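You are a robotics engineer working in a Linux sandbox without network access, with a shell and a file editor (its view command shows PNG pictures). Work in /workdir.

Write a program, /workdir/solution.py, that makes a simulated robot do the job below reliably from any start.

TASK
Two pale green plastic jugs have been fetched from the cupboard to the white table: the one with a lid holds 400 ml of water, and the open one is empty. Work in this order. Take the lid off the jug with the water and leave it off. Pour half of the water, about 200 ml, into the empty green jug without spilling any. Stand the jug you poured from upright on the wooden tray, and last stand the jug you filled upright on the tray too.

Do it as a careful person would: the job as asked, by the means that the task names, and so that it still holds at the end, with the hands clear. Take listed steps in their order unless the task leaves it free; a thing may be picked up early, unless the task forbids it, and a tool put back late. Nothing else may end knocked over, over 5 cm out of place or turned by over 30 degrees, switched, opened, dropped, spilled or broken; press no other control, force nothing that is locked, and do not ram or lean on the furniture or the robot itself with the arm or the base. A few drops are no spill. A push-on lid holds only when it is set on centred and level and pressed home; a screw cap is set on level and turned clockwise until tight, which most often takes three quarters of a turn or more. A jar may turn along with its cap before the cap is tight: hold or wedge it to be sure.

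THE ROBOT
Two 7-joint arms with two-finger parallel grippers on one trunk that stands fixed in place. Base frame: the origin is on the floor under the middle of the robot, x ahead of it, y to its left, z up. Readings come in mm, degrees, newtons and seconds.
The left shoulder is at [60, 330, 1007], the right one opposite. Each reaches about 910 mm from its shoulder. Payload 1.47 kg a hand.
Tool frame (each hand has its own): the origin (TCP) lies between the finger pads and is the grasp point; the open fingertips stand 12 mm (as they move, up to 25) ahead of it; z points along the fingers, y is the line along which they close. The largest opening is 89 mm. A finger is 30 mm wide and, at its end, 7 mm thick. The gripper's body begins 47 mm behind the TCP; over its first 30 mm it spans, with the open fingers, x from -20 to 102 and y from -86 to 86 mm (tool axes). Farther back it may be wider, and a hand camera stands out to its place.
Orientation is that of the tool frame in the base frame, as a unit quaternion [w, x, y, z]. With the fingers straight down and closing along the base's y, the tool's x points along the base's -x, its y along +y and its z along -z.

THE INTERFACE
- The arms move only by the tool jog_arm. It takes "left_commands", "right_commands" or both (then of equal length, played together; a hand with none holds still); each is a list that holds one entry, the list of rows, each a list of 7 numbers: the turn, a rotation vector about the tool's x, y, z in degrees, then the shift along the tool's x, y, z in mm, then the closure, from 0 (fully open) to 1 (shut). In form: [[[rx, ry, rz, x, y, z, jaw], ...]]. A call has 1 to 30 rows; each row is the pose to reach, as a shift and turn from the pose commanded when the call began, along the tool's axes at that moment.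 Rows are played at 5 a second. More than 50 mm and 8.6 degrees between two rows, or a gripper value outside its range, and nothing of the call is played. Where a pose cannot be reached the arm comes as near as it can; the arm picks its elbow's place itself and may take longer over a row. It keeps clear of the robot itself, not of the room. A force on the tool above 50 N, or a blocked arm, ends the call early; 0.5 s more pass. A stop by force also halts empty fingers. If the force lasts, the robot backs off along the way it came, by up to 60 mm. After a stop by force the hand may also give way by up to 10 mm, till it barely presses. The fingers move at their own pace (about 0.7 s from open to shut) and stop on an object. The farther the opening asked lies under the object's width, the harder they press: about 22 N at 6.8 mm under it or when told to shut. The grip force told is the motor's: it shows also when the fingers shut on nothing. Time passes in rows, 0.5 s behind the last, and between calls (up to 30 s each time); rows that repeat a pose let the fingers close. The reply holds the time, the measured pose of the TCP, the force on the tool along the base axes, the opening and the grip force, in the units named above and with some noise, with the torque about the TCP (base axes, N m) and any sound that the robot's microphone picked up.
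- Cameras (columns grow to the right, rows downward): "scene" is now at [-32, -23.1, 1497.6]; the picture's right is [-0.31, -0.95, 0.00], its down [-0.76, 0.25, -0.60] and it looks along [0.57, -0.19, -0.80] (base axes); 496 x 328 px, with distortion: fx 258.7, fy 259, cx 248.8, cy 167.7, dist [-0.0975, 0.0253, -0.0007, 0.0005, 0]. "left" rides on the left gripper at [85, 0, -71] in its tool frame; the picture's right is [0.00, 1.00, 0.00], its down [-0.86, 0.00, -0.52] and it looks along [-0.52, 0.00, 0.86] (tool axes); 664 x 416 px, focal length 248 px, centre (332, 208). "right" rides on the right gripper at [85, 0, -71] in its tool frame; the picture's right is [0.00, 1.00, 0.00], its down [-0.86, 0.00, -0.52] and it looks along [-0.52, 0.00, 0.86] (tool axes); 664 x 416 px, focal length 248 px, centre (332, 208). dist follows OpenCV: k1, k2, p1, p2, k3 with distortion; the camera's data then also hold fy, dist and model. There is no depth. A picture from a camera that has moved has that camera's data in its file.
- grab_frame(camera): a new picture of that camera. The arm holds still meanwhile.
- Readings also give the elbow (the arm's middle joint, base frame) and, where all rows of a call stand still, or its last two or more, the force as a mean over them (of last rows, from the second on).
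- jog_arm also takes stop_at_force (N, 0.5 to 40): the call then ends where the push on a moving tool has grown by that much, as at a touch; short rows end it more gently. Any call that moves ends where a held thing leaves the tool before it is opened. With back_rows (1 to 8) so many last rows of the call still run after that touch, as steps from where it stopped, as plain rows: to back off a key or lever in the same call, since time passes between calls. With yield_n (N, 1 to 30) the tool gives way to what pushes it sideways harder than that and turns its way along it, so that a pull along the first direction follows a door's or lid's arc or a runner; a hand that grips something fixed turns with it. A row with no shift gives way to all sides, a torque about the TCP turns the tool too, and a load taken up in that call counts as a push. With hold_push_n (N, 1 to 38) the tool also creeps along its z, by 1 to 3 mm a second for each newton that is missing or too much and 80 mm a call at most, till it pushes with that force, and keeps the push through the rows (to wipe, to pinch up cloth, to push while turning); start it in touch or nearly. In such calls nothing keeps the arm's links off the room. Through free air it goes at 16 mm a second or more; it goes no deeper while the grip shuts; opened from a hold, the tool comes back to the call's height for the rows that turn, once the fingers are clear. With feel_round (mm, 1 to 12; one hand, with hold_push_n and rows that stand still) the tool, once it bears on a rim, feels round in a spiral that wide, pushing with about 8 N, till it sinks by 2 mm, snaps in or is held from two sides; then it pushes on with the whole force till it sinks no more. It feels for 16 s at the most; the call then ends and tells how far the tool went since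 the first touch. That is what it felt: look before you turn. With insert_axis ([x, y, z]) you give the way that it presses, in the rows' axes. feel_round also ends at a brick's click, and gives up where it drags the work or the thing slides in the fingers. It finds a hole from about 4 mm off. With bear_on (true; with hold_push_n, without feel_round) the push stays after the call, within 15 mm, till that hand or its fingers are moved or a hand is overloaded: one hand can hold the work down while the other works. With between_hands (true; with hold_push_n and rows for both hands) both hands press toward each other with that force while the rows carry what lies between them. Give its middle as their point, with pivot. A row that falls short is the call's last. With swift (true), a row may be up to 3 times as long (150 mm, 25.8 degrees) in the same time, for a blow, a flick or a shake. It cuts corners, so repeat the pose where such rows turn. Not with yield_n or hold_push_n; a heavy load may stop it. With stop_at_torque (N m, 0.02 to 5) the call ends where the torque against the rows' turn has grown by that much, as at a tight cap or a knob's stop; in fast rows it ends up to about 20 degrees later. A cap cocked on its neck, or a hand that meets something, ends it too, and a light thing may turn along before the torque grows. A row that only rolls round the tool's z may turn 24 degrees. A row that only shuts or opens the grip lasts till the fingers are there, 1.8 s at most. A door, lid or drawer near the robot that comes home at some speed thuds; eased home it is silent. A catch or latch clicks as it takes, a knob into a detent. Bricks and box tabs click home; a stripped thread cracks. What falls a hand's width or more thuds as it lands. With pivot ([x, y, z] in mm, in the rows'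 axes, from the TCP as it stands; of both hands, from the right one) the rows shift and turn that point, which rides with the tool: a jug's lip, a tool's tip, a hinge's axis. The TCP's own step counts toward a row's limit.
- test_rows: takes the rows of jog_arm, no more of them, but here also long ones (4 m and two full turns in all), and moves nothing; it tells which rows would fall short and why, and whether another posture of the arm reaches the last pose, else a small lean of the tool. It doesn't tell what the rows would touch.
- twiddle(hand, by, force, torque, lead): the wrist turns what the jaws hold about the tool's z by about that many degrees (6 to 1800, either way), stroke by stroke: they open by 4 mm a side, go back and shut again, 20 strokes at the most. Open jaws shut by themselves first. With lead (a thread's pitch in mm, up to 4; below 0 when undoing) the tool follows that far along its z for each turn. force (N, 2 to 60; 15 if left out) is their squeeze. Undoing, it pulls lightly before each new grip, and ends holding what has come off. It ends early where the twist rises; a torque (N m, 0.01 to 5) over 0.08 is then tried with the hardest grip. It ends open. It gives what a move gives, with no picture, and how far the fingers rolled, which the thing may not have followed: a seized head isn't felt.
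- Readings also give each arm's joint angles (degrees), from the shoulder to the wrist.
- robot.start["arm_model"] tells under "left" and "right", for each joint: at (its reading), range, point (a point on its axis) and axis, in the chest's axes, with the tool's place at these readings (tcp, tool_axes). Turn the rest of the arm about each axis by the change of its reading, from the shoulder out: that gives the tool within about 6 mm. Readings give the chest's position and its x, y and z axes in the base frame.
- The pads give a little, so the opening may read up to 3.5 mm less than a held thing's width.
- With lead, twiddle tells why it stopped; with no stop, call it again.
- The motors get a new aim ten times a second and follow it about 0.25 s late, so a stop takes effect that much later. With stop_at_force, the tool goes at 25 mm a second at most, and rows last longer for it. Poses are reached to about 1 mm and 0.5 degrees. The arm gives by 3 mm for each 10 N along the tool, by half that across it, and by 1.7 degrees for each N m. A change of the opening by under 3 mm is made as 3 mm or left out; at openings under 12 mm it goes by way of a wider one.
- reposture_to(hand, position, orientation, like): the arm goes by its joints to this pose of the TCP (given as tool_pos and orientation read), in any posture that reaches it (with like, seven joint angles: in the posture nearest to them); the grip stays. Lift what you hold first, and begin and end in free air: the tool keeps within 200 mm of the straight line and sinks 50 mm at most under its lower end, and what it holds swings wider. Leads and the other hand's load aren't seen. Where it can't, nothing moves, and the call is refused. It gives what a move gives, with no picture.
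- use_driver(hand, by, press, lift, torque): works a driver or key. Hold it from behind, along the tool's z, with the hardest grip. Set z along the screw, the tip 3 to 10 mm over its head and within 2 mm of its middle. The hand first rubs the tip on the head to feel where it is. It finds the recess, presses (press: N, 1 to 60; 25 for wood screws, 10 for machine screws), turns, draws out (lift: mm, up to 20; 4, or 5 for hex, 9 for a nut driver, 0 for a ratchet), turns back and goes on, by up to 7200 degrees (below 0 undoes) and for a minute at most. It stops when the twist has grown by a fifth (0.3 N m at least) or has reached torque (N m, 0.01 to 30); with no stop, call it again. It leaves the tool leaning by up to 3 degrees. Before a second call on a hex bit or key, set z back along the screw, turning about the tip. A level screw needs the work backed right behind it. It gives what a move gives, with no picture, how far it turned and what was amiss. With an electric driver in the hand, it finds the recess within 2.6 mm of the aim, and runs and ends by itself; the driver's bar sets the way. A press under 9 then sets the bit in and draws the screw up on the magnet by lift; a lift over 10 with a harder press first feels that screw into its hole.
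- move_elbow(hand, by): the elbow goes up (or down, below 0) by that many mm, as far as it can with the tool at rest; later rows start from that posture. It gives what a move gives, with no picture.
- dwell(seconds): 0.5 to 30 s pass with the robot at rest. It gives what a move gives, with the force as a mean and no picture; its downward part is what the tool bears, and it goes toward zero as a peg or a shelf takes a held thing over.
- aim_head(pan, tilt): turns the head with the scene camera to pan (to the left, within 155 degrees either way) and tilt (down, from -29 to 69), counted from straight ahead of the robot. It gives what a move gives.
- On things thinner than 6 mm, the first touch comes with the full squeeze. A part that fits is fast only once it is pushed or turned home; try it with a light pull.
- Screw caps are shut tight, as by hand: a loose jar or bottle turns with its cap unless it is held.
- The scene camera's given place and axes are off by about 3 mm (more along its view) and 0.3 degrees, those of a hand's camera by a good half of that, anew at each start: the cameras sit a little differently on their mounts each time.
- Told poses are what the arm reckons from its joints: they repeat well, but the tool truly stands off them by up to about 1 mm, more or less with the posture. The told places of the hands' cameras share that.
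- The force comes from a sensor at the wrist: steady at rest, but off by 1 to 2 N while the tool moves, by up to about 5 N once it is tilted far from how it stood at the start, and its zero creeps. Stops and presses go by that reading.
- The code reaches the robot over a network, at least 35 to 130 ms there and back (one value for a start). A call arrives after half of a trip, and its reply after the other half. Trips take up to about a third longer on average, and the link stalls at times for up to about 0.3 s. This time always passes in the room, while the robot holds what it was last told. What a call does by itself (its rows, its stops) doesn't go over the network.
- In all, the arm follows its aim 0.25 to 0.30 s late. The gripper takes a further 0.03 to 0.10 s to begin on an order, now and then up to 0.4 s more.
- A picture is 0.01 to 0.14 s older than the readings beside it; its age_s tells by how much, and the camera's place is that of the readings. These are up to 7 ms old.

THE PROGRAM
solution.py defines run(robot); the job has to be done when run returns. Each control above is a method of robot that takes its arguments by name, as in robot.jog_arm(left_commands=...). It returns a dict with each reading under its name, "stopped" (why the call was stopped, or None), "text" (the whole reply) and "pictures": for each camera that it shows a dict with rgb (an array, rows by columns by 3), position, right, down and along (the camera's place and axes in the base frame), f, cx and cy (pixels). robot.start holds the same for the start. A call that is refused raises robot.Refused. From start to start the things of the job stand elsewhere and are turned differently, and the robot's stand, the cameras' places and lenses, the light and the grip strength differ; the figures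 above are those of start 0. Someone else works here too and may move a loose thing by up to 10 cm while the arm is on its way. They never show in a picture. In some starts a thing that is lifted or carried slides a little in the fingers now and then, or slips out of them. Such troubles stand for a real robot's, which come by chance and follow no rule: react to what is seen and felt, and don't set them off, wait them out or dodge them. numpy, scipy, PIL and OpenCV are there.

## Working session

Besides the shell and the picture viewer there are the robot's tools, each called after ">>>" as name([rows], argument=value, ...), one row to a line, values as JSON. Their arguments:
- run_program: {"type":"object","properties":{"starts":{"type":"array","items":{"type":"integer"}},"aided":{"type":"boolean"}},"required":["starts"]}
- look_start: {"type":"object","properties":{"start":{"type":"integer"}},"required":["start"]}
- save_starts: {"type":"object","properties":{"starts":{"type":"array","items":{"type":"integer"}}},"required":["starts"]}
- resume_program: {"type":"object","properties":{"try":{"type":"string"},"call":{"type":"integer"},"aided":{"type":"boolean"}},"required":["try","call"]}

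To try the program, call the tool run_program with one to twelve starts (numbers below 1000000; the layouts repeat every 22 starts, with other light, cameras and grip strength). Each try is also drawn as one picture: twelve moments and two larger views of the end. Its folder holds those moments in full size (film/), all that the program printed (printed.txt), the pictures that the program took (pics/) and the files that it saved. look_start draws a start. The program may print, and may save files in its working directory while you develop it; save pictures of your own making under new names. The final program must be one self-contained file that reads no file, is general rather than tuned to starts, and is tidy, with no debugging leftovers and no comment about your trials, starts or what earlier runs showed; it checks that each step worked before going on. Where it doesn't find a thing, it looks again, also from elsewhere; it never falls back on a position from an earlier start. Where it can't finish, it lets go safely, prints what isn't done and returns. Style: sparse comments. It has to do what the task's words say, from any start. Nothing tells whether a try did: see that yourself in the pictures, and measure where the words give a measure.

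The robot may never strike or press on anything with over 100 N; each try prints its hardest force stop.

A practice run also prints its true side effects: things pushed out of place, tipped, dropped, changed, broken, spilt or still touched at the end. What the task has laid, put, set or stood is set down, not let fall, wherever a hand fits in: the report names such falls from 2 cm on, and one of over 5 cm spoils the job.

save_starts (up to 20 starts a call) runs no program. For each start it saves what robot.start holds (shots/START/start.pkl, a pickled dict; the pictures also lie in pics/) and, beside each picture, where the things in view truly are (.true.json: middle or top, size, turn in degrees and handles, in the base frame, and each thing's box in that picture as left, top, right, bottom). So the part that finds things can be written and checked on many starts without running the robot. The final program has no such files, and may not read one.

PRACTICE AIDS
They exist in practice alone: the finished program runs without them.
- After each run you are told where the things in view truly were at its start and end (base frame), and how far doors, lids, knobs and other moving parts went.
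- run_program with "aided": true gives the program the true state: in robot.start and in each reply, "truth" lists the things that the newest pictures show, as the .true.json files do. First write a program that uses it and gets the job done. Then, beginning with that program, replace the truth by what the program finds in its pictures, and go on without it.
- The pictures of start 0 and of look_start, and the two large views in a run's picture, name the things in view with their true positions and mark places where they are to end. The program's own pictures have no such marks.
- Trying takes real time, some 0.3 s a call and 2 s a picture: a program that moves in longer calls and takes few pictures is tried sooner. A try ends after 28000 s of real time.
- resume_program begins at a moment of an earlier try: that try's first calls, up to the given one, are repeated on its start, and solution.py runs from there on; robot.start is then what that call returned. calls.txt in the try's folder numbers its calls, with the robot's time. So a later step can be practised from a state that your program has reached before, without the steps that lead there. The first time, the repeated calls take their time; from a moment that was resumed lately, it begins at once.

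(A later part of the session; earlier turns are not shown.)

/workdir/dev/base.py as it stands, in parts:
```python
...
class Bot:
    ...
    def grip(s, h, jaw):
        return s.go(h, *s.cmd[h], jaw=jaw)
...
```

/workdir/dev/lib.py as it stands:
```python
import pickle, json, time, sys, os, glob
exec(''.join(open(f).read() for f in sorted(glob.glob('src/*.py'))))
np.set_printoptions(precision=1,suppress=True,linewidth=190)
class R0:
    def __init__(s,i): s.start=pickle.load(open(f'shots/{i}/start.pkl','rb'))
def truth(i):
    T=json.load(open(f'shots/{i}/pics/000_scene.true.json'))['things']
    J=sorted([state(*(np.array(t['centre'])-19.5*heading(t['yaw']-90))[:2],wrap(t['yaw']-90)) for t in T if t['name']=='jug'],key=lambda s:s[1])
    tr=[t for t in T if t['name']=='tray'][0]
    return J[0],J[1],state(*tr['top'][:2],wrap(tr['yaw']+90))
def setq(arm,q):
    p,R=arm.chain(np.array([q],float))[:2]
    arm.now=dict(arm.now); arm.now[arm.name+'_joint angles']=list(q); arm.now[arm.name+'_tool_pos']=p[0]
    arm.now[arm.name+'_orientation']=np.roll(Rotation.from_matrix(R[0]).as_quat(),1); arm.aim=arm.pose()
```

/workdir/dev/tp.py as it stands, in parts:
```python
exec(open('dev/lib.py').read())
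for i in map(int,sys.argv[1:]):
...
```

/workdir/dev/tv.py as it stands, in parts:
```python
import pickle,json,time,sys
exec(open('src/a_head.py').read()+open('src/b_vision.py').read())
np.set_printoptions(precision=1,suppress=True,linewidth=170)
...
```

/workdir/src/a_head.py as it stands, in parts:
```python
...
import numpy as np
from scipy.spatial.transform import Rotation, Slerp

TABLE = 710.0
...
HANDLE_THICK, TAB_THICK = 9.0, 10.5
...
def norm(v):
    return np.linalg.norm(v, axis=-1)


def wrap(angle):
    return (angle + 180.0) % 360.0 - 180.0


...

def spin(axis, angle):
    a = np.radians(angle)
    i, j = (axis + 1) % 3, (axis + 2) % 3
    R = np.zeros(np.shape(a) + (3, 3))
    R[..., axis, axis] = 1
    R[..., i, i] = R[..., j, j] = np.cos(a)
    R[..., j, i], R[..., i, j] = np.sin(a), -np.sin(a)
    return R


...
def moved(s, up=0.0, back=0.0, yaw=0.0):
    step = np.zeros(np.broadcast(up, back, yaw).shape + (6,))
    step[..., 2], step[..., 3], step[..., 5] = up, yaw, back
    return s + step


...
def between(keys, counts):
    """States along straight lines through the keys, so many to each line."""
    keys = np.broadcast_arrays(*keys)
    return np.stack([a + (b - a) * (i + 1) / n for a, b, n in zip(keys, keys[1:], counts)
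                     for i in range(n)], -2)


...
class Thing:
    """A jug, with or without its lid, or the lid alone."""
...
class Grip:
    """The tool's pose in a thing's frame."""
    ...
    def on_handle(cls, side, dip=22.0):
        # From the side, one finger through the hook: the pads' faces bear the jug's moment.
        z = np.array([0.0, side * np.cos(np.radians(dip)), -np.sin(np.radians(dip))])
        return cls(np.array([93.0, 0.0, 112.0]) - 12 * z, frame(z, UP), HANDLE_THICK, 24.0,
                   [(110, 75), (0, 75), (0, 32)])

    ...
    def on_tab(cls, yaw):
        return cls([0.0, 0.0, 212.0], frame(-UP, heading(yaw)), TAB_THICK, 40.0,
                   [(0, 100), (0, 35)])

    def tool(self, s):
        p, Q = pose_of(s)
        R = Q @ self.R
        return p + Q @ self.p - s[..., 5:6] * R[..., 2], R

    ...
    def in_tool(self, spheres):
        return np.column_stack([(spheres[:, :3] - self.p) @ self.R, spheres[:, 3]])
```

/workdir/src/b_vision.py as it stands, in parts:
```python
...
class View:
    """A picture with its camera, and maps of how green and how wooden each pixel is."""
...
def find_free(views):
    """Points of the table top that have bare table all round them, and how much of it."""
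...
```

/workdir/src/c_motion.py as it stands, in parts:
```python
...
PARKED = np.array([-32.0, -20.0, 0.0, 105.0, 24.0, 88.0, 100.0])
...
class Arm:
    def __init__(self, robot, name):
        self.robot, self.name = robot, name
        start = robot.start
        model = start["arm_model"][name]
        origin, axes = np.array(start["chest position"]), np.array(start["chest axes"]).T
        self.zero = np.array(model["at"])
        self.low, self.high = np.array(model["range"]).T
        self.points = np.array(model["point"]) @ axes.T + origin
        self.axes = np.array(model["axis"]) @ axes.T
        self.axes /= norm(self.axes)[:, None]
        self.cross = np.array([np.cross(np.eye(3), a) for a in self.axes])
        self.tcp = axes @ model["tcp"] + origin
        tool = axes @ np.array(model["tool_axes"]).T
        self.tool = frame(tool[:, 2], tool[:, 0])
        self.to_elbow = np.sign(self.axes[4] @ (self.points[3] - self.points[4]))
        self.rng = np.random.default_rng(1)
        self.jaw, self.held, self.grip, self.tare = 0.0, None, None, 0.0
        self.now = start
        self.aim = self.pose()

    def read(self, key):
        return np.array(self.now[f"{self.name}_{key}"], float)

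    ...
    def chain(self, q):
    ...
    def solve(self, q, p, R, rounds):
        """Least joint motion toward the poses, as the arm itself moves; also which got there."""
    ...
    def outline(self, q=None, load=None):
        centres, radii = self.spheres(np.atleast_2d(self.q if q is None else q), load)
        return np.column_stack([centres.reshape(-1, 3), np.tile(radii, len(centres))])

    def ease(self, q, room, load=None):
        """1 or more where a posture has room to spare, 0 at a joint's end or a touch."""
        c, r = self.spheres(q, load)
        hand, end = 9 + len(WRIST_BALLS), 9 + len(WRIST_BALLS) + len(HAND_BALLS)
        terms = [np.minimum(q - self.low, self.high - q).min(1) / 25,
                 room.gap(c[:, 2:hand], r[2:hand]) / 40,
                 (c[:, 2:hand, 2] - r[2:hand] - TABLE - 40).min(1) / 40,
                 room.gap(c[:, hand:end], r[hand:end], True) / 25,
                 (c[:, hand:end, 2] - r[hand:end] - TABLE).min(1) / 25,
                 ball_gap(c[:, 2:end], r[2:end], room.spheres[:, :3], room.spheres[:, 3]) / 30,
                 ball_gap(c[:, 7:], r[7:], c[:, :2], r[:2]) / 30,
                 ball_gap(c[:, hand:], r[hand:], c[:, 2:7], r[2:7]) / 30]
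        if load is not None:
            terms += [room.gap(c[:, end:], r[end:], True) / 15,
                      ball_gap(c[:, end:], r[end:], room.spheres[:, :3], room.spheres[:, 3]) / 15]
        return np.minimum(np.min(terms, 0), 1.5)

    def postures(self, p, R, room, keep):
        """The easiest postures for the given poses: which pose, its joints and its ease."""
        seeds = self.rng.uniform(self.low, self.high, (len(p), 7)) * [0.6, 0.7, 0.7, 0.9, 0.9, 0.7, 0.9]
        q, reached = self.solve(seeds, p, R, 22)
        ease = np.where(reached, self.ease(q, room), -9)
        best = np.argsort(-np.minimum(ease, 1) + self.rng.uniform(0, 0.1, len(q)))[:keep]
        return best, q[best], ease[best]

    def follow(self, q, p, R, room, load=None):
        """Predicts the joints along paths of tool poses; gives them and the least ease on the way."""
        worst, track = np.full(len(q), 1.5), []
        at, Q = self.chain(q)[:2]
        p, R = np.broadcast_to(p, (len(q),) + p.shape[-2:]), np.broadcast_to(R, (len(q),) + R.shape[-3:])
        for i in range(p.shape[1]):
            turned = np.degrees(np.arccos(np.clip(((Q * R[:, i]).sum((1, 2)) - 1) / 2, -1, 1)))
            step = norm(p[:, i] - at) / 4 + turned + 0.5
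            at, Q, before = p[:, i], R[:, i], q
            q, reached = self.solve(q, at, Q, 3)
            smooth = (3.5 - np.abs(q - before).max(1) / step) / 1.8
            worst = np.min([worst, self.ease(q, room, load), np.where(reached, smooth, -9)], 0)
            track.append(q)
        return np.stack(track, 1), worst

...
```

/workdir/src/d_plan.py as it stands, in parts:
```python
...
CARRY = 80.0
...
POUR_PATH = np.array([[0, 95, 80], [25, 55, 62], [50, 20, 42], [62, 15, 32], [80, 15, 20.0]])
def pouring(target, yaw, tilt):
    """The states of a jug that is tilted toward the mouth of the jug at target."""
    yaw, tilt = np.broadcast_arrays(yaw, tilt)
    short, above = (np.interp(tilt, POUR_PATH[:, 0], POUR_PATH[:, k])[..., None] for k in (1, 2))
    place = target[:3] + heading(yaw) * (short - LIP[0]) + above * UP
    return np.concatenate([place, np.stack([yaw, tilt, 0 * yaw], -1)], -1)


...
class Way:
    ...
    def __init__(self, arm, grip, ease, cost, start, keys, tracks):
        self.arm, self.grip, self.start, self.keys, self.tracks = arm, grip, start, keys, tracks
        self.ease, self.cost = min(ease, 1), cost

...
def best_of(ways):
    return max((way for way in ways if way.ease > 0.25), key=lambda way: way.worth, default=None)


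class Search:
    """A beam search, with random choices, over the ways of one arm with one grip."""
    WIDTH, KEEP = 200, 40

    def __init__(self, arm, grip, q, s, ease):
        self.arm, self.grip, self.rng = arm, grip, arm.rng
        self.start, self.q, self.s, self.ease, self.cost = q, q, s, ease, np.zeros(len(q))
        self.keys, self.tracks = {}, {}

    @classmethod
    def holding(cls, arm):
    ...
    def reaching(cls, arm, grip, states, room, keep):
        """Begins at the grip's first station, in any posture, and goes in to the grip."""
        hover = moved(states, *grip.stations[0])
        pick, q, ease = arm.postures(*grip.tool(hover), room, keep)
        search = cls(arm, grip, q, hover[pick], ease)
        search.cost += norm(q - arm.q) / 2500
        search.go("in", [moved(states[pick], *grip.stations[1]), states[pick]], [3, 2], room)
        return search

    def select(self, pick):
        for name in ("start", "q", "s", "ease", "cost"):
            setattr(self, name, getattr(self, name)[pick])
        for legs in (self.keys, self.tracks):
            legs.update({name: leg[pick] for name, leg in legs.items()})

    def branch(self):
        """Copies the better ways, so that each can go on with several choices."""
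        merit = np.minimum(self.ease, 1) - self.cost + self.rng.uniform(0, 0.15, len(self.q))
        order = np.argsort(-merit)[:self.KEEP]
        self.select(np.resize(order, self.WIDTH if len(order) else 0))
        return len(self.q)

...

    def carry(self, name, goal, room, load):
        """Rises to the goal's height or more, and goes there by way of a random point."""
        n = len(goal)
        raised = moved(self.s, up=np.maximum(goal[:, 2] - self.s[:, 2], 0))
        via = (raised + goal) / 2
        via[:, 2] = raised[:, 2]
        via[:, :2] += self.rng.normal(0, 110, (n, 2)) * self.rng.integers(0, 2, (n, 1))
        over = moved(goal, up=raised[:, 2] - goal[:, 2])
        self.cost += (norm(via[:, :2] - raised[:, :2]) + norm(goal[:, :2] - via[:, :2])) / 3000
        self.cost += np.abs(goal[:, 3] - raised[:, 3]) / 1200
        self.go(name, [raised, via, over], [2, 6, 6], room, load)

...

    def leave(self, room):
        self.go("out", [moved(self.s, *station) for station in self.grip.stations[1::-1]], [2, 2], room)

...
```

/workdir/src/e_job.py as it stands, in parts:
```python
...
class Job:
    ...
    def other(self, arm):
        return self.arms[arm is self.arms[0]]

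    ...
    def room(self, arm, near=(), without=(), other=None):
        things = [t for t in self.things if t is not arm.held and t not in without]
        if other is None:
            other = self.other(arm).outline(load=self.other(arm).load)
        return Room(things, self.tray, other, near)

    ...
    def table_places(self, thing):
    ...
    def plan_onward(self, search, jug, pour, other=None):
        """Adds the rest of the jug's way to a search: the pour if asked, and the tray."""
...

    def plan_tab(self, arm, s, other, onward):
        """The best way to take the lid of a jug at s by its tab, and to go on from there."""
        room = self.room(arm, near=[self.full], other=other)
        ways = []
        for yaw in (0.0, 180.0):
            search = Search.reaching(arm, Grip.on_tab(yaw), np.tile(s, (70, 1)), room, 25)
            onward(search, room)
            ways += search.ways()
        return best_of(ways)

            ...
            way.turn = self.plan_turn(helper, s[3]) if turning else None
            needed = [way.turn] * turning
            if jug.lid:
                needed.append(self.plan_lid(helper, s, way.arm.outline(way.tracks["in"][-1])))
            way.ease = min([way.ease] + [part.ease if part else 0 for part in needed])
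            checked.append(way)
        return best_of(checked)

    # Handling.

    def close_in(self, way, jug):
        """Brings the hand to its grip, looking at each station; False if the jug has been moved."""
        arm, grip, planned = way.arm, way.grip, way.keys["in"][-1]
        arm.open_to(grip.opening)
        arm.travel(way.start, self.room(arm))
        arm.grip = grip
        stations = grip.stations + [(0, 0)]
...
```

```bash
cd /workdir && cat > dev/tq.py <<'E'
exec(open('dev/lib.py').read())
src=open('src/c_motion.py').read().replace("        return np.minimum(np.min(terms, 0), 1.5)","        self.terms=np.array(terms)\n        return np.minimum(np.min(terms, 0), 1.5)")
exec(src)
NAMES='joint linkroom linktable handroom handtable other self1 self2 loadroom loadother'.split()
go=Search.go
def go2(self,name,keys,counts,room,load=None,and_back=False):
    n=len(self.q)
    if not n: return
    k=np.broadcast_arrays(self.s,*keys); tr,e=self.arm.follow(self.q,*self.grip.tool(between(k,counts)),room,load)
    self.arm.ease(tr.reshape(-1,7),room,load); T=self.arm.terms.reshape(-1,n,tr.shape[1]).min(2)
    jm=np.minimum(tr-self.arm.low,self.arm.high-tr).min(1)
    lim={NAMES[j]:int((T[j]<0.6).sum()) for j in range(len(T)) if (T[j]<0.6).any()}
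    go(self,name,keys,counts,room,load,and_back)
    print(f'   {name:9s} n{n} ok{len(self.q)} good{(self.ease>0.7).sum()} best {self.ease.max(initial=0):.2f} unreach {(e<-5).sum()}',lim,(jm<15).sum(0))
Search.go=go2
for i in map(int,sys.argv[1:]):
    r=R0(i); job=Job(r); A,B,T=truth(i)
    job.full,job.empty=Thing('full',A,lid=True),Thing('empty',B); job.things=[job.full,job.empty]; job.tray=T
    for a in job.arms: setq(a,PARKED)
    print(i,A,B,T)
    for arm in job.arms:
        for side in (1,-1):
            print(arm.name,side); parked=job.other(arm).outline(PARKED)
            s=Search.reaching(arm,Grip.on_handle(side),moved(A,yaw=arm.rng.uniform(-180,180,400)),job.room(arm,near=[job.full],other=parked),133)
            job.plan_onward(s,job.full,True,parked)
E
OMP_NUM_THREADS=1 python3 dev/tq.py 7 0
```

```text
7 [ 508.  -255.6  710.   -84.     0.     0. ] [524.5 -17.8 710.  126.    0.    0. ] [ 770. -117.  710.    0.    0.    0.]
left 1
   in        n133 ok12 good9 best 1.44 unreach 79 {'joint': 92, 'linkroom': 56, 'linktable': 31, 'handroom': 49, 'handtable': 25, 'other': 53, 'self1': 6, 'self2': 22} [36 48 19 48 40 47 35]
   to pour   n200 ok52 good33 best 1.44 unreach 99 {'joint': 124, 'linkroom': 19, 'linktable': 24, 'handroom': 37, 'handtable': 24, 'other': 46, 'self1': 8, 'self2': 13, 'loadroom': 75, 'loadother': 8} [36 29  7 40 67 44 58]
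   pour      n52 ok15 good1 best 0.86 unreach 36 {'joint': 42, 'other': 2, 'self1': 1, 'loadother': 2} [12  6  1  1 28  3 33]
   to stand  n200 ok6 good0 best 0.43 unreach 123 {'joint': 118, 'linkroom': 84, 'linktable': 38, 'handroom': 162, 'handtable': 42, 'other': 43, 'self1': 13, 'self2': 7, 'loadroom': 171, 'loadother': 4} [11 38  8 85 13 74 26]
   down      n6 ok2 good0 best 0.43 unreach 0 {'linkroom': 4} [0 0 0 0 0 0 0]
   out       n2 ok2 good0 best 0.43 unreach 0 {} [0 0 0 0 0 0 0]
left -1
   in        n133 ok7 good1 best 1.39 unreach 65 {'joint': 86, 'linkroom': 57, 'linktable': 16, 'handroom': 63, 'handtable': 13, 'other': 57, 'self1': 3, 'self2': 9} [29 37 10 30 44 25 35]
   to pour   n200 ok0 good0 best 0.00 unreach 125 {'joint': 126, 'linkroom': 24, 'linktable': 12, 'handroom': 176, 'handtable': 11, 'other': 17, 'self1': 10, 'self2': 8, 'loadroom': 172, 'loadother': 3} [16 14 18 34 73 35 82]
right 1
   in        n133 ok46 good27 best 1.50 unreach 46 {'joint': 91, 'linkroom': 30, 'linktable': 23, 'handroom': 16, 'handtable': 11, 'other': 30, 'self1': 27, 'self2': 9} [15 40 14 40 32 26 23]
   to pour   n200 ok81 good42 best 1.49 unreach 99 {'joint': 123, 'linkroom': 31, 'linktable': 24, 'handroom': 40, 'handtable': 22, 'other': 23, 'self1': 23, 'self2': 24, 'loadroom': 74, 'loadother': 4} [33 35  3 78 21 38 35]
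   pour      n81 ok36 good14 best 1.33 unreach 34 {'joint': 44, 'other': 14, 'self2': 1} [ 5  0  0  1 19  9 27]
   to stand  n200 ok69 good24 best 1.33 unreach 98 {'joint': 132, 'linkroom': 54, 'linktable': 43, 'handroom': 88, 'handtable': 33, 'other': 16, 'self1': 13, 'self2': 37, 'loadroom': 93, 'loadother': 7} [49 47  5 77 16 41 53]
   down      n69 ok41 good11 best 1.30 unreach 0 {'joint': 12, 'linkroom': 20, 'handroom': 5, 'loadroom': 17} [6 3 0 0 2 3 1]
   out       n41 ok40 good11 best 1.30 unreach 0 {'joint': 2, 'linkroom': 2, 'handroom': 1} [0 1 0 0 0 1 0]
right -1
   in        n133 ok19 good10 best 1.44 unreach 56 {'joint': 94, 'linkroom': 49, 'linktable': 19, 'handroom': 43, 'handtable': 7, 'other': 39, 'self1': 24, 'self2': 17} [21 33  7 41 31 28 29]
   to pour   n200 ok55 good31 best 1.44 unreach 91 {'joint': 138, 'linkroom': 26, 'linktable': 32, 'handroom': 53, 'handtable': 20, 'other': 36, 'self1': 41, 'self2': 36, 'loadroom': 90, 'loadother': 7} [22 41  3 91 44 36 66]
   pour      n55 ok41 good18 best 1.44 unreach 13 {'joint': 14, 'linkroom': 5, 'linktable': 4, 'handtable': 1, 'other': 1, 'self2': 9} [5 6 0 7 1 8 0]
   to stand  n200 ok21 good8 best 1.30 unreach 135 {'joint': 129, 'linkroom': 58, 'linktable': 54, 'handroom': 80, 'handtable': 39, 'other': 18, 'self1': 29, 'self2': 68, 'loadroom': 143, 'loadother': 9} [ 37  64   7 101  12  58  53]
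   down      n21 ok18 good8 best 1.30 unreach 0 {'joint': 3, 'linkroom': 2, 'handroom': 1} [0 1 0 0 1 0 2]
   out       n18 ok17 good7 best 1.30 unreach 1 {'joint': 3} [0 1 0 1 1 0 1]
0 [ 579.8 -308.1  710.  -120.     0.     0. ] [ 582.6 -118.5  710.    86.     0.     0. ] [ 820. -158.  710.    0.    0.    0.]
left 1
   in        n133 ok14 good7 best 1.02 unreach 95 {'joint': 105, 'linkroom': 51, 'linktable': 49, 'handroom': 34, 'handtable': 40, 'other': 47, 'self1': 8, 'self2': 19} [28 69 29 63 46 51 39]
   to pour   n200 ok58 good31 best 1.02 unreach 85 {'joint': 100, 'linkroom': 35, 'linktable': 36, 'handroom': 42, 'handtable': 33, 'other': 60, 'self1': 8, 'self2': 18, 'loadroom': 84, 'loadother': 5} [21 45 32 49 20 36 13]
   pour      n58 ok38 good19 best 1.02 unreach 18 {'joint': 27} [ 1  6  6  0 11  8  9]
   to stand  n200 ok1 good0 best 0.38 unreach 160 {'joint': 114, 'linkroom': 89, 'linktable': 65, 'handroom': 180, 'handtable': 64, 'other': 32, 'self1': 15, 'self2': 18, 'loadroom': 190, 'loadother': 14} [ 19  66  13 105  17  55  31]
   down      n1 ok0 good0 best 0.00 unreach 0 {'linkroom': 1, 'handroom': 1} [0 0 0 0 0 0 0]
left -1
   in        n133 ok4 good3 best 1.09 unreach 84 {'joint': 100, 'linkroom': 73, 'linktable': 45, 'handroom': 90, 'handtable': 37, 'other': 38, 'self1': 8, 'self2': 17} [31 66 24 56 48 31 30]
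   to pour   n200 ok3 good1 best 0.73 unreach 131 {'joint': 133, 'linkroom': 12, 'linktable': 27, 'handroom': 144, 'handtable': 29, 'other': 66, 'self1': 8, 'self2': 34, 'loadroom': 169, 'loadother': 20} [60 34 23 50 62 32 65]
   pour      n3 ok0 good0 best 0.00 unreach 3 {'joint': 3, 'linktable': 1, 'other': 2, 'self2': 2} [0 1 0 3 1 1 1]
right 1
   in        n133 ok46 good23 best 1.50 unreach 47 {'joint': 81, 'linkroom': 27, 'linktable': 21, 'handroom': 19, 'handtable': 11, 'other': 26, 'self1': 19, 'self2': 11} [ 7 41 10 31 27 26 18]
   to pour   n200 ok78 good34 best 1.50 unreach 96 {'joint': 111, 'linkroom': 23, 'linktable': 19, 'handroom': 42, 'handtable': 17, 'other': 28, 'self1': 16, 'self2': 20, 'loadroom': 75, 'loadother': 2} [42 27  2 62 30 47 28]
   pour      n78 ok40 good17 best 1.39 unreach 24 {'joint': 41, 'linkroom': 1, 'other': 14, 'self2': 1} [ 6  6  1  1 17  6 21]
   to stand  n200 ok41 good18 best 1.01 unreach 123 {'joint': 118, 'linkroom': 86, 'linktable': 52, 'handroom': 110, 'handtable': 43, 'other': 18, 'self1': 25, 'self2': 29, 'loadroom': 115, 'loadother': 7} [ 46  61  10 102   7  53  18]
   down      n41 ok21 good7 best 0.96 unreach 1 {'joint': 1, 'linkroom': 8, 'handroom': 2, 'loadroom': 17} [1 0 0 0 0 0 0]
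   out       n21 ok21 good7 best 0.96 unreach 0 {'linkroom': 1} [0 0 0 0 0 0 0]
right -1
   in        n133 ok30 good17 best 1.39 unreach 49 {'joint': 83, 'linkroom': 58, 'linktable': 13, 'handroom': 66, 'handtable': 2, 'other': 27, 'self1': 7, 'self2': 15} [10 39  8 27 30 25 20]
   to pour   n200 ok54 good29 best 1.39 unreach 99 {'joint': 137, 'linkroom': 14, 'linktable': 16, 'handroom': 53, 'handtable': 12, 'other': 36, 'self1': 31, 'self2': 17, 'loadroom': 113, 'loadother': 4} [30 40 12 67 56 45 52]
   pour      n54 ok36 good20 best 1.33 unreach 17 {'joint': 17, 'linkroom': 2, 'other': 1, 'self1': 1, 'self2': 5, 'loadroom': 1, 'loadother': 1} [ 7  0  1  6  1 16  2]
   to stand  n200 ok5 good1 best 0.90 unreach 146 {'joint': 131, 'linkroom': 39, 'linktable': 52, 'handroom': 132, 'handtable': 32, 'other': 11, 'self1': 17, 'self2': 50, 'loadroom': 186, 'loadother': 3} [ 24  59   3 109  26  43  42]
   down      n5 ok5 good1 best 0.90 unreach 0 {'joint': 1} [0 1 0 0 0 0 0]
   out       n5 ok5 good1 best 0.90 unreach 0 {} [0 0 0 0 0 0 0]
```

```bash
cd /workdir && python3 - <<'E'
p='src/c_motion.py'; s=open(p).read()
old=s[s.index('    def postures('):s.index('    def follow(')]
new='''    def catalogue(self):
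        """Random postures in front of the robot, filed by where they put the wrist and point the tool."""
        q = self.rng.uniform(self.low + 12, self.high - 12, (90000, 7))
        p, R, points, _ = self.chain(q)
        useful = (p[:, 0] > 100) & (p[:, 2] > TABLE) & (R[:, 2, 2] < 0.3) & (points[:, 3, 2] > TABLE + 100)
        return q[useful], cKDTree(np.hstack([p / 250 - R[..., 2], R[..., 2]])[useful])

    def postures(self, p, R, room, keep):
        """The easiest postures for the given poses: which pose, its joints and its ease."""
        nearest = self.index.query(np.hstack([p / 250 - R[..., 2], R[..., 2]]), 24)[1]
        q = self.seeds[nearest[np.arange(len(p)), self.rng.integers(0, 24, len(p))]]
        _, Q, _, axes = self.chain(q)
        roll = np.arctan2((R[..., 0] * np.cross(axes[:, 6], Q[..., 0])).sum(1), (R[..., 0] * Q[..., 0]).sum(1))
        q[:, 6] = wrap(q[:, 6] + np.degrees(roll))
        q, reached = self.solve(q, p, R, 8)
        ease = np.where(reached, self.ease(q, room), -9)
        best = np.argsort(-np.minimum(ease, 1) + self.rng.uniform(0, 0.1, len(q)))[:keep]
        return best, q[best], ease[best]

'''
s=s.replace(old,new)
s=s.replace("        self.jaw, self.held,","        self.seeds, self.index = self.catalogue()\n        self.jaw, self.held,")
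open(p,'w').write(s)
p='src/a_head.py'; s=open(p).read()
s=s.replace("from scipy.spatial.transform","from scipy.spatial import cKDTree\nfrom scipy.spatial.transform")
s=s.replace("def spin(axis, angle):",'''def azimuth(v):
    return np.degrees(np.arctan2(v[..., 1], v[..., 0]))


def spin(axis, angle):''')
open(p,'w').write(s)
p='src/d_plan.py'; s=open(p).read()
old=s[s.index('    def carry('):s.index('    def leave(')]
new='''    def handy_yaws(self, place, spread):
        """Random yaws for the thing at these places, such that the fingers point away from the shoulder."""
        if self.grip.width == TAB_THICK:
            return self.s[:, 3] + self.rng.normal(0, 30, len(self.s))
        outward, fingers = (azimuth(xy[..., :2] - self.arm.points[0, :2]) for xy in (self.s, place))
        bent = wrap(self.s[:, 3] + azimuth(self.grip.R[:, 2]) - outward)
        return self.s[:, 3] + fingers - outward - bent + self.rng.uniform(-spread, spread, len(bent))

    def carry(self, name, goal, room, load):
        """Rises, and goes to the goal by way of a random point."""
        n = len(goal)
        height = np.maximum(self.s[:, 2], goal[:, 2] + self.rng.choice([0, 0, 60, 115], n))
        raised, over = (moved(s, up=height - s[:, 2]) for s in (self.s, goal))
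        via = (raised + over) / 2
        via[:, :2] += self.rng.normal(0, 90, (n, 2)) * self.rng.integers(0, 2, (n, 1))
        way = np.stack([raised, via, over, goal], 1)
        self.cost += norm(np.diff(way[..., :4] * [1, 1, 3, 2], axis=1)).sum(1) / 4000
        self.go(name, [raised, via, over, goal], [2, 5, 5, 2], room, load)

    def pour(self, target, room, close_room, load):
        self.branch()
        yaw = self.handy_yaws(target, 100)
        self.ease[np.abs(wrap(yaw - target[3])) < 55] = 0
        self.carry("to pour", pouring(target, yaw, 0.0), room, load)
        keys = [pouring(target, self.s[:, 3], tilt) for tilt in POUR_PATH[1:, 0]]
        self.go("pour", keys, [2, 2, 1, 2], close_room, load, and_back=True)

    def stand(self, places, floor, room, load):
        """Carries the thing to one of the places (x, y, cost), sets it down and backs away."""
        place = places[self.rng.integers(0, len(places), self.branch())]
        goal = np.zeros((len(place), 6))
        goal[:, :2], goal[:, 2], goal[:, 3] = place[:, :2], floor, self.handy_yaws(place, 65)
        self.cost += place[:, 2]
        self.carry("to stand", moved(goal, up=CARRY), room, load)
        self.go("down", [moved(self.s, up=-CARRY)], [3], room, load)
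        self.leave(room)

'''
s=s.replace(old,new)
s=s.replace("WIDTH, KEEP = 200, 40","WIDTH, KEEP = 400, 50")
s=s.replace('''        search.cost += norm(q - arm.q) / 2500
''','''        search.cost += norm(q - PARKED) / 3000
        search.select(ease > 0.25)
        pick = pick[ease > 0.25]
''')
open(p,'w').write(s)
E
sed -i 's/uniform(-180,180,400)/uniform(-180,180,900)/; s/,133)/,300)/' dev/tq.py
time OMP_NUM_THREADS=1 python3 dev/tq.py 7 0
```

```text
7 [ 508.  -255.6  710.   -84.     0.     0. ] [524.5 -17.8 710.  126.    0.    0. ] [ 770. -117.  710.    0.    0.    0.]
left 1
   in        n195 ok49 good28 best 1.45 unreach 18 {'joint': 73, 'linkroom': 130, 'linktable': 1, 'handroom': 120, 'other': 15} [23 14  9  1 19  2 21]
   to pour   n400 ok90 good32 best 1.45 unreach 201 {'joint': 258, 'linkroom': 45, 'linktable': 67, 'handroom': 86, 'handtable': 67, 'other': 160, 'self1': 24, 'self2': 17, 'loadroom': 167, 'loadother': 13} [ 22  79  46 131  94 116  83]
   pour      n90 ok47 good10 best 1.03 unreach 41 {'joint': 55, 'other': 1} [ 8  1  9  1 22 19 32]
   to stand  n400 ok39 good7 best 0.97 unreach 247 {'joint': 258, 'linkroom': 169, 'linktable': 121, 'handroom': 188, 'handtable': 127, 'other': 98, 'self1': 18, 'self2': 7, 'loadroom': 274, 'loadother': 3} [ 50 127  27 197  46 150  90]
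   down      n39 ok3 good0 best 0.44 unreach 2 {'linkroom': 36, 'handroom': 8, 'loadroom': 2} [0 0 0 0 0 0 0]
   out       n3 ok1 good0 best 0.32 unreach 0 {'linkroom': 1, 'handroom': 2} [0 0 0 0 0 0 0]
left -1
   in        n166 ok17 good3 best 1.22 unreach 27 {'joint': 53, 'linkroom': 124, 'linktable': 3, 'handroom': 121, 'other': 17} [23  8  3  3 27  0  6]
   to pour   n400 ok10 good2 best 0.77 unreach 276 {'joint': 270, 'linkroom': 78, 'linktable': 81, 'handroom': 204, 'handtable': 75, 'other': 106, 'self1': 87, 'self2': 51, 'loadroom': 258, 'loadother': 79} [101 149  31 182 175 149 132]
   pour      n10 ok9 good1 best 0.77 unreach 1 {'joint': 2} [0 1 0 0 1 0 0]
   to stand  n400 ok54 good4 best 0.77 unreach 260 {'joint': 186, 'linkroom': 192, 'linktable': 99, 'handroom': 105, 'handtable': 95, 'other': 75, 'self1': 10, 'self2': 52, 'loadroom': 125, 'loadother': 49} [ 28 111  26 180  46  84  77]
   down      n54 ok23 good0 best 0.64 unreach 5 {'joint': 5, 'linkroom': 21, 'handroom': 5, 'loadroom': 21} [0 5 0 0 0 0 0]
   out       n23 ok22 good0 best 0.64 unreach 1 {'joint': 3} [0 3 0 0 0 0 0]
right 1
   in        n300 ok223 good123 best 1.50 unreach 13 {'joint': 63, 'linkroom': 60, 'linktable': 5, 'handroom': 38, 'handtable': 1, 'other': 25, 'self2': 2} [ 4 20  1  1  2  0 41]
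   to pour   n400 ok130 good103 best 1.50 unreach 228 {'joint': 253, 'linkroom': 49, 'linktable': 47, 'handroom': 66, 'handtable': 42, 'other': 84, 'self1': 77, 'self2': 22, 'loadroom': 107, 'loadother': 6} [ 77  70  51 155 128  56 120]
   pour      n130 ok45 good22 best 1.42 unreach 72 {'joint': 96, 'other': 20, 'self1': 1} [ 6  2  1  1 41 11 79]
   to stand  n400 ok237 good92 best 1.42 unreach 119 {'joint': 170, 'linkroom': 61, 'linktable': 27, 'handroom': 64, 'handtable': 28, 'other': 7, 'self1': 12, 'self2': 4, 'loadroom': 74, 'loadother': 4} [44 38 15 97 42 73 28]
   down      n237 ok130 good45 best 1.42 unreach 0 {'joint': 42, 'linkroom': 74, 'handroom': 9, 'loadroom': 75} [ 7  9  0  0 19 14  0]
   out       n130 ok127 good44 best 1.42 unreach 2 {'joint': 18, 'linkroom': 6, 'handroom': 1} [ 0  4  0  1 11  4  0]
right -1
   in        n300 ok166 good74 best 1.50 unreach 12 {'joint': 90, 'linkroom': 96, 'linktable': 3, 'handroom': 116, 'other': 18, 'self1': 4} [ 7 33  0 14  4  6 35]
   to pour   n400 ok56 good41 best 1.50 unreach 258 {'joint': 325, 'linkroom': 63, 'linktable': 66, 'handroom': 126, 'handtable': 60, 'other': 170, 'self1': 85, 'self2': 4, 'loadroom': 240, 'loadother': 8} [117  97  61 199 156 147 108]
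   pour      n56 ok53 good33 best 1.50 unreach 1 {'joint': 6} [3 0 0 0 0 5 0]
   to stand  n400 ok84 good42 best 1.50 unreach 215 {'joint': 234, 'linkroom': 60, 'linktable': 39, 'handroom': 167, 'handtable': 45, 'other': 40, 'self1': 34, 'loadroom': 229, 'loadother': 3} [ 88  57  43 153 103  95  94]
   down      n84 ok53 good24 best 1.50 unreach 0 {'joint': 18, 'linkroom': 27, 'handroom': 19, 'loadroom': 5} [3 3 0 0 9 0 5]
   out       n53 ok53 good24 best 1.50 unreach 0 {'joint': 8, 'handroom': 1} [0 2 0 0 4 0 2]
0 [ 579.8 -308.1  710.  -120.     0.     0. ] [ 582.6 -118.5  710.    86.     0.     0. ] [ 820. -158.  710.    0.    0.    0.]
left 1
   in        n183 ok58 good24 best 1.18 unreach 35 {'joint': 71, 'linkroom': 98, 'linktable': 5, 'handroom': 79, 'handtable': 2, 'other': 16} [10 28  9 13 20  3 10]
   to pour   n400 ok90 good45 best 1.18 unreach 235 {'joint': 261, 'linkroom': 71, 'linktable': 102, 'handroom': 106, 'handtable': 96, 'other': 171, 'self1': 37, 'self2': 65, 'loadroom': 179, 'loadother': 38} [ 64 118 100 159  79 109  63]
   pour      n90 ok57 good25 best 1.18 unreach 29 {'joint': 41, 'other': 12, 'self1': 1, 'loadother': 10} [12  4  4  1 19  8 21]
   to stand  n400 ok19 good8 best 1.18 unreach 324 {'joint': 259, 'linkroom': 226, 'linktable': 150, 'handroom': 283, 'handtable': 155, 'other': 84, 'self1': 17, 'self2': 43, 'loadroom': 330, 'loadother': 5} [ 51 155  38 249  54  97  90]
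   down      n19 ok5 good2 best 0.88 unreach 1 {'linkroom': 15, 'handroom': 13} [0 0 0 0 0 0 0]
   out       n5 ok4 good2 best 0.88 unreach 0 {'handroom': 2} [0 0 0 0 0 0 0]
left -1
   in        n153 ok11 good2 best 1.06 unreach 58 {'joint': 63, 'linkroom': 104, 'linktable': 7, 'handroom': 137, 'handtable': 3, 'other': 34} [17 21  7 21 22  0  6]
   to pour   n400 ok4 good0 best 0.46 unreach 247 {'joint': 323, 'linkroom': 66, 'linktable': 66, 'handroom': 234, 'handtable': 67, 'other': 99, 'self1': 34, 'self2': 55, 'loadroom': 294, 'loadother': 62} [115 146  56 152 209 121  93]
   pour      n4 ok3 good0 best 0.36 unreach 1 {'joint': 4} [0 3 0 1 1 0 0]
   to stand  n400 ok107 good0 best 0.36 unreach 259 {'joint': 388, 'linkroom': 99, 'linktable': 103, 'handroom': 80, 'handtable': 82, 'other': 151, 'self1': 9, 'self2': 108, 'loadroom': 105, 'loadother': 103} [ 84 380  40 240 177 102 102]
   down      n107 ok21 good0 best 0.36 unreach 7 {'joint': 86, 'linkroom': 56, 'handroom': 21, 'loadroom': 54} [ 0 45  0  1 50  0  0]
   out       n21 ok16 good0 best 0.36 unreach 3 {'joint': 18, 'linkroom': 1, 'handroom': 1} [ 0 16  0  0  5  0  0]
right 1
   in        n300 ok228 good122 best 1.50 unreach 14 {'joint': 80, 'linkroom': 52, 'linktable': 8, 'handroom': 35, 'other': 9, 'self1': 3, 'self2': 1} [16 19  0  7 20  5 25]
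   to pour   n400 ok136 good97 best 1.50 unreach 204 {'joint': 250, 'linkroom': 41, 'linktable': 45, 'handroom': 63, 'handtable': 44, 'other': 81, 'self1': 57, 'self2': 22, 'loadroom': 118, 'loadother': 7} [ 65  83  33 139 142  67 121]
   pour      n136 ok49 good26 best 1.35 unreach 53 {'joint': 92, 'other': 37} [ 3 17  1  0 63  2 53]
   to stand  n400 ok142 good41 best 1.35 unreach 200 {'joint': 218, 'linkroom': 66, 'linktable': 50, 'handroom': 99, 'handtable': 61, 'other': 19, 'self1': 22, 'self2': 5, 'loadroom': 174, 'loadother': 9} [100  58  62 144  82  64  85]
   down      n142 ok46 good4 best 1.26 unreach 0 {'joint': 28, 'linkroom': 75, 'handroom': 22, 'loadroom': 47} [ 3  5  1  0 18  1  1]
   out       n46 ok40 good4 best 1.26 unreach 2 {'joint': 11, 'linkroom': 8, 'linktable': 1, 'handroom': 5, 'handtable': 1} [1 2 1 1 8 0 0]
right -1
   in        n300 ok143 good90 best 1.47 unreach 16 {'joint': 60, 'linkroom': 108, 'linktable': 13, 'handroom': 144, 'handtable': 1, 'other': 2} [ 5 17  1  2 10  2 31]
   to pour   n400 ok60 good38 best 1.34 unreach 244 {'joint': 312, 'linkroom': 57, 'linktable': 86, 'handroom': 144, 'handtable': 85, 'other': 168, 'self1': 53, 'self2': 2, 'loadroom': 299, 'loadother': 11} [ 56  92  24 168 185 142 143]
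   pour      n60 ok56 good36 best 1.34 unreach 4 {'joint': 4} [0 0 0 0 2 4 0]
   to stand  n400 ok52 good29 best 1.34 unreach 235 {'joint': 247, 'linkroom': 104, 'linktable': 69, 'handroom': 216, 'handtable': 84, 'other': 51, 'self1': 24, 'self2': 3, 'loadroom': 286, 'loadother': 3} [ 56  79  54 162 149  95 139]
   down      n52 ok24 good12 best 1.33 unreach 0 {'joint': 15, 'linkroom': 28, 'handroom': 23, 'loadroom': 6} [1 0 0 0 8 0 9]
   out       n24 ok22 good12 best 1.33 unreach 0 {'joint': 2, 'handroom': 3} [0 0 0 0 1 0 2]
real	0m28.026s
user	0m26.067s
sys	0m1.933s
```

```bash
cd /workdir && python3 - <<'E'
p='src/e_job.py'; s=open(p).read()
old=s[s.index('    def plan_tab('):s.index('    # Handling.')]
new='''    def plan_tab(self, arm, s, other, onward=None):
        """The best way to take the lid of a jug at s by its tab, and to go on from there."""
        room = self.room(arm, near=[self.full], other=other)
        ways = []
        for yaw in (0.0, 180.0):
            search = Search.reaching(arm, Grip.on_tab(yaw), np.tile(s, (60, 1)), room, 25)
            if onward:
                onward(search, room)
            ways += search.ways()
        return best_of(ways)

    def plan_turn(self, yaw):
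        def twist(search, room):
            by = wrap(yaw - self.full.s[3])
            search.select(np.repeat(np.arange(len(search.q)), 2))
            by = np.resize([by, by - 360 * np.sign(by)], len(search.q))
            search.cost += np.abs(by) / 1200
            search.go("turn", [moved(search.s, yaw=by)], [14], room, search.grip.in_tool(HANDLE_BALLS))

        return best_of(self.plan_tab(arm, self.full.s, self.other(arm).outline(PARKED), twist)
                       for arm in self.arms)

    def plan_lid(self, arm):
        lid = Thing("lid", self.full.s, jug=False, lid=True)

        def take_away(search, room):
            search.go("pull", [moved(search.s, up=LID_PULL)], [1], room)
            search.stand(self.table_places(lid), TABLE - LID_FOOT, room, search.grip.in_tool(lid.bulk))

        return self.plan_tab(arm, lid.s, self.other(arm).outline(), take_away)

    def reach_handle(self, arm, side, jug, states):
        room = self.room(arm, near=[jug], other=self.other(arm).outline(PARKED))
        return Search.reaching(arm, Grip.on_handle(side), states, room, max(len(states) // 3, 20))

    def plan_handle(self, jug, pour, turning=False):
        """Good ways to take a jug by its handle and do the rest with it."""
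        ways = []
        for arm in self.arms:
            for side in (1, -1):
                turn = arm.rng.uniform(-180, 180, 800) if turning else np.zeros(150)
                search = self.reach_handle(arm, side, jug, moved(jug.s, yaw=turn))
                ways += self.plan_onward(search, jug, pour, self.other(arm).outline(PARKED)).ways(5)
        return sorted(ways, key=lambda way: -way.worth)

    def plan_steadying(self, turning):
        """The best way to hold the jug while the other hand takes the lid, such that it can pour next."""
        best = None
        for way in self.plan_handle(self.full, True, turning):
            if best and best.worth >= way.worth:
                break
            s, stand_in = way.keys["in"][-1], self.other(way.arm)
            holds = [self.reach_handle(stand_in, side, self.full, np.tile(s, (50, 1))).ways() for side in (1, -1)]
            options = []
            for hold in [way] + holds[0] + holds[1]:
                lid = self.plan_tab(self.other(hold.arm), s, hold.arm.outline(hold.tracks["in"][-1]))
                if lid:
                    hold.ease, hold.cost = min(hold.ease, way.ease, lid.ease), way.cost + 0.2 * (hold is not way)
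                    options.append(hold)
            hold = best_of(options)
            if hold and turning:
                hold.turn = self.plan_turn(s[3])
                hold.ease = min(hold.ease, hold.turn.ease) if hold.turn else 0
                hold.cost += 0.1
            best = best_of([best, hold])
        return best

'''
s=s.replace(old,new)
open(p,'w').write(s)
p='src/d_plan.py'; s=open(p).read()
s=s.replace("self.ease, self.cost = min(ease, 1), cost","self.ease, self.cost, self.turn = min(ease, 1), cost, None")
s=s.replace("if way.ease > 0.25)","if way and way.ease > 0.25)")
open(p,'w').write(s)
E
cat > dev/tp.py <<'E'
exec(open('dev/lib.py').read())
for i in map(int,sys.argv[1:]):
    r=R0(i); job=Job(r); A,B,T=truth(i)
    job.full,job.empty=Thing('full',A,lid=True),Thing('empty',B); job.things=[job.full,job.empty]; job.tray=T
    V=[View(r.start['pictures'][c],np.vstack([a.outline()[:9 if a.name==c else None] for a in job.arms])) for c in ('scene','left','right')]
    job.free=find_free(V)
    for a in job.arms: setq(a,PARKED)
    t=time.time(); out=[f'{i} A {A[[0,1,3]].round()} B {B[[0,1,3]].round()}']
    def d(w): return 'None' if w is None else f"{w.arm.name[0]}{int(np.sign(w.grip.R[1,2])):+d}{'' if 'down' in w.keys else '*'} e{w.ease:.2f} c{w.cost:.2f}"
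    w0=job.plan_steadying(False); out.append(d(w0))
    w=w0
    if w0 is None or w0.ease<0.8:
        w=best_of([w0,job.plan_steadying(True)]); out.append('turn '+d(w))
    if w is not None:
        job.full.s=w.keys['in'][-1]; setq(w.arm,w.tracks['in'][-1])
        l=job.plan_lid(job.other(w.arm)); out.append('lid '+d(l)+('' if l is None else str(l.keys['down'][-1][:2].round())))
        job.full.lid=False
        if l is not None: job.things.append(Thing('lid',l.keys['down'][-1],False,True))
        setq(w.arm,PARKED)
        if 'down' not in w.keys: w=best_of(job.plan_handle(job.full,True)); out.append('re '+d(w))
    if w is not None:
        out.append(f"grasp {wrap(w.keys['in'][-1][3]):.0f} pour {wrap(w.keys['pour'][-1][3]):.0f} at {w.keys['down'][-1][:2]-T[:2]}")
        job.full.s=w.keys['down'][-1]
        out.append('B '+d(best_of(job.plan_handle(job.empty,False))))
    print(*out,f'{time.time()-t:.0f}s',sep=' | ',flush=True)
E
OMP_NUM_THREADS=1 python3 dev/tp.py 0 1 2 3 4 5 6 7 8 9 10 & OMP_NUM_THREADS=1 python3 dev/tp.py 11 12 13 14 15 16 17 18 19 20 21; wait
```

```text
11 A [ 485. -246. -111.] B [506. -44.  41.] | None | turn l+1 e1.00 c0.63 | lid r+0 e1.00 c0.19[ 650. -420.] | grasp -163 pour 145 at [30. 85.] | B r-1 e1.00 c0.25 | 12s
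0 A [ 580. -308. -120.] B [ 583. -118.   86.] | l+1* e0.64 c0.46 | turn l+1* e1.00 c0.67 | lid r+0 e1.00 c0.21[ 590. -570.] | re r-1 e1.00 c0.31 | grasp -163 pour -155 at [ -30. -105.] | B l-1 e0.92 c0.21 | 20s
12 A [ 514. -245.   94.] B [ 511.  157. -167.] | None | turn l-1 e0.85 c0.46 | lid r+0 e1.00 c0.17[ 430. -460.] | grasp 83 pour 42 at [ 0. 95.] | B l-1 e1.00 c0.16 | 14s
1 A [ 500. -183.  109.] B [483.  10. 160.] | l-1 e0.58 c0.34 | turn l+1* e0.97 c0.59 | lid r+0 e1.00 c0.20[ 690. -370.] | re r-1 e0.97 c0.36 | grasp -121 pour -136 at [  10. -115.] | B l+1 e1.00 c0.17 | 18s
13 A [ 530. -326. -120.] B [501. -81. -43.] | None | turn l+1 e0.81 c0.51 | lid r+0 e1.00 c0.45[ 710. -460.] | grasp -162 pour -136 at [ 30. 115.] | B r+1 e0.91 c0.22 | 11s
2 A [ 474. -107. -109.] B [558.  91. -74.] | l+1 e0.76 c0.36 | turn r-1 e1.00 c0.34 | lid l+0 e1.00 c0.23[520. 320.] | grasp -130 pour -144 at [   0. -105.] | B l+1 e0.90 c0.24 | 14s
14 A [ 467. -196.  -54.] B [446.   6.  16.] | r+1 e0.76 c0.25 | turn r-1 e1.00 c0.40 | lid None | grasp -126 pour -131 at [-10. -75.] | B l-1 e1.00 c0.21 | 14s
3 A [ 487. -263.  127.] B [525.  27. -12.] | None | turn l+1* e1.00 c0.57 | lid r+0 e1.00 c0.20[ 620. -450.] | re r-1 e1.00 c0.30 | grasp -130 pour -144 at [  0. -85.] | B l-1 e1.00 c0.19 | 16s
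15 A [ 530. -314. -120.] B [514. -52. -71.] | None | turn l+1* e0.98 c0.78 | lid r+0 e1.00 c0.20[ 540. -550.] | re r-1 e0.88 c0.32 | grasp -139 pour -141 at [-20. -75.] | B l+1 e0.98 c0.16 | 16s
16 A [ 525. -261.   41.] B [592.  32. 179.] | l-1 e0.76 c0.35 | turn l+1 e0.87 c0.41 | lid r+0 e1.00 c0.29[ 460. -480.] | grasp -160 pour -100 at [ 10. 115.] | B r-1 e1.00 c0.18 | 13s
4 A [ 391. -215.   -5.] B [401.  34. -16.] | None | turn r-1 e1.00 c0.39 | lid None | grasp -144 pour -130 at [  0. -75.] | B l-1 e1.00 c0.19 | 14s
17 A [ 454. -290.   80.] B [454. -92.  25.] | None | turn l+1* e1.00 c0.66 | lid r+0 e1.00 c0.19[ 570. -480.] | re r-1 e1.00 c0.40 | grasp -167 pour -141 at [  20. -115.] | B l-1 e1.00 c0.19 | 16s
5 A [ 514. -202.  128.] B [491.   3.  24.] | None | turn l+1* e0.94 c0.62 | lid r+0 e1.00 c0.19[ 660. -380.] | re r-1 e1.00 c0.32 | grasp -151 pour -148 at [-20. -95.] | B l-1 e1.00 c0.22 | 18s
18 A [ 530. -324. -120.] B [533. -75. -99.] | None | turn l+1 e0.93 c0.63 | lid r+0 e1.00 c0.19[ 500. -540.] | grasp -166 pour -167 at [ 30. 115.] | B l+1 e0.98 c0.24 | 14s
6 A [ 404. -104.  -76.] B [577.  18. -85.] | None | turn l+1 e1.00 c0.47 | lid r+0 e1.00 c0.17[ 480. -320.] | grasp 139 pour 164 at [ 40. 105.] | B l+1 e0.99 c0.20 | 20s
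19 A [ 503. -210. -102.] B [513.  -4.  90.] | None | turn l+1* e1.00 c0.60 | lid r+0 e0.99 c0.20[ 690. -370.] | re r-1 e1.00 c0.26 | grasp -167 pour -136 at [  0. -85.] | B r-1 e1.00 c0.18 | 20s
7 A [ 508. -256.  -84.] B [524. -18. 126.] | None | turn l+1* e1.00 c0.65 | lid r+0 e1.00 c0.19[ 550. -480.] | re r-1 e1.00 c0.28 | grasp -131 pour -146 at [ -10. -115.] | B l+1 e1.00 c0.16 | 22s
20 A [ 532. -258. -150.] B [533.  15. -35.] | l+1* e1.00 c0.50 | lid r+0 e1.00 c0.19[ 630. -480.] | re r-1 e1.00 c0.37 | grasp -150 pour -138 at [-30. -85.] | B r+1 e0.97 c0.32 | 13s
8 A [ 442. -252.   81.] B [451.  18.  30.] | l-1 e0.68 c0.55 | turn l+1* e1.00 c0.59 | lid r+0 e1.00 c0.19[ 570. -430.] | re r-1 e1.00 c0.30 | grasp -162 pour -137 at [-20. -95.] | B l-1 e1.00 c0.20 | 22s
21 A [ 437. -271. -126.] B [ 442.   74. -165.] | l+1* e0.52 c0.71 | turn l-1 e0.76 c0.44 | lid r+0 e1.00 c0.16[ 530. -480.] | grasp 52 pour 27 at [-10. 105.] | B r-1 e1.00 c0.18 | 18s
9 A [ 530. -260. -120.] B [ 506. -102.   80.] | l+1* e0.61 c0.46 | turn l+1* e1.00 c0.63 | lid r+0 e1.00 c0.22[ 420. -470.] | re r-1 e1.00 c0.40 | grasp -141 pour -156 at [ 21.7 -94.6] | B r-1 e1.00 c0.18 | 22s
10 A [ 530. -367. -120.] B [ 525. -176.  -92.] | None | turn l+1 e0.79 c0.52 | lid r+0 e1.00 c0.25[570.  80.] | grasp -166 pour 172 at [  0. 105.] | B l+1 e0.42 c0.26 | 12s
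```

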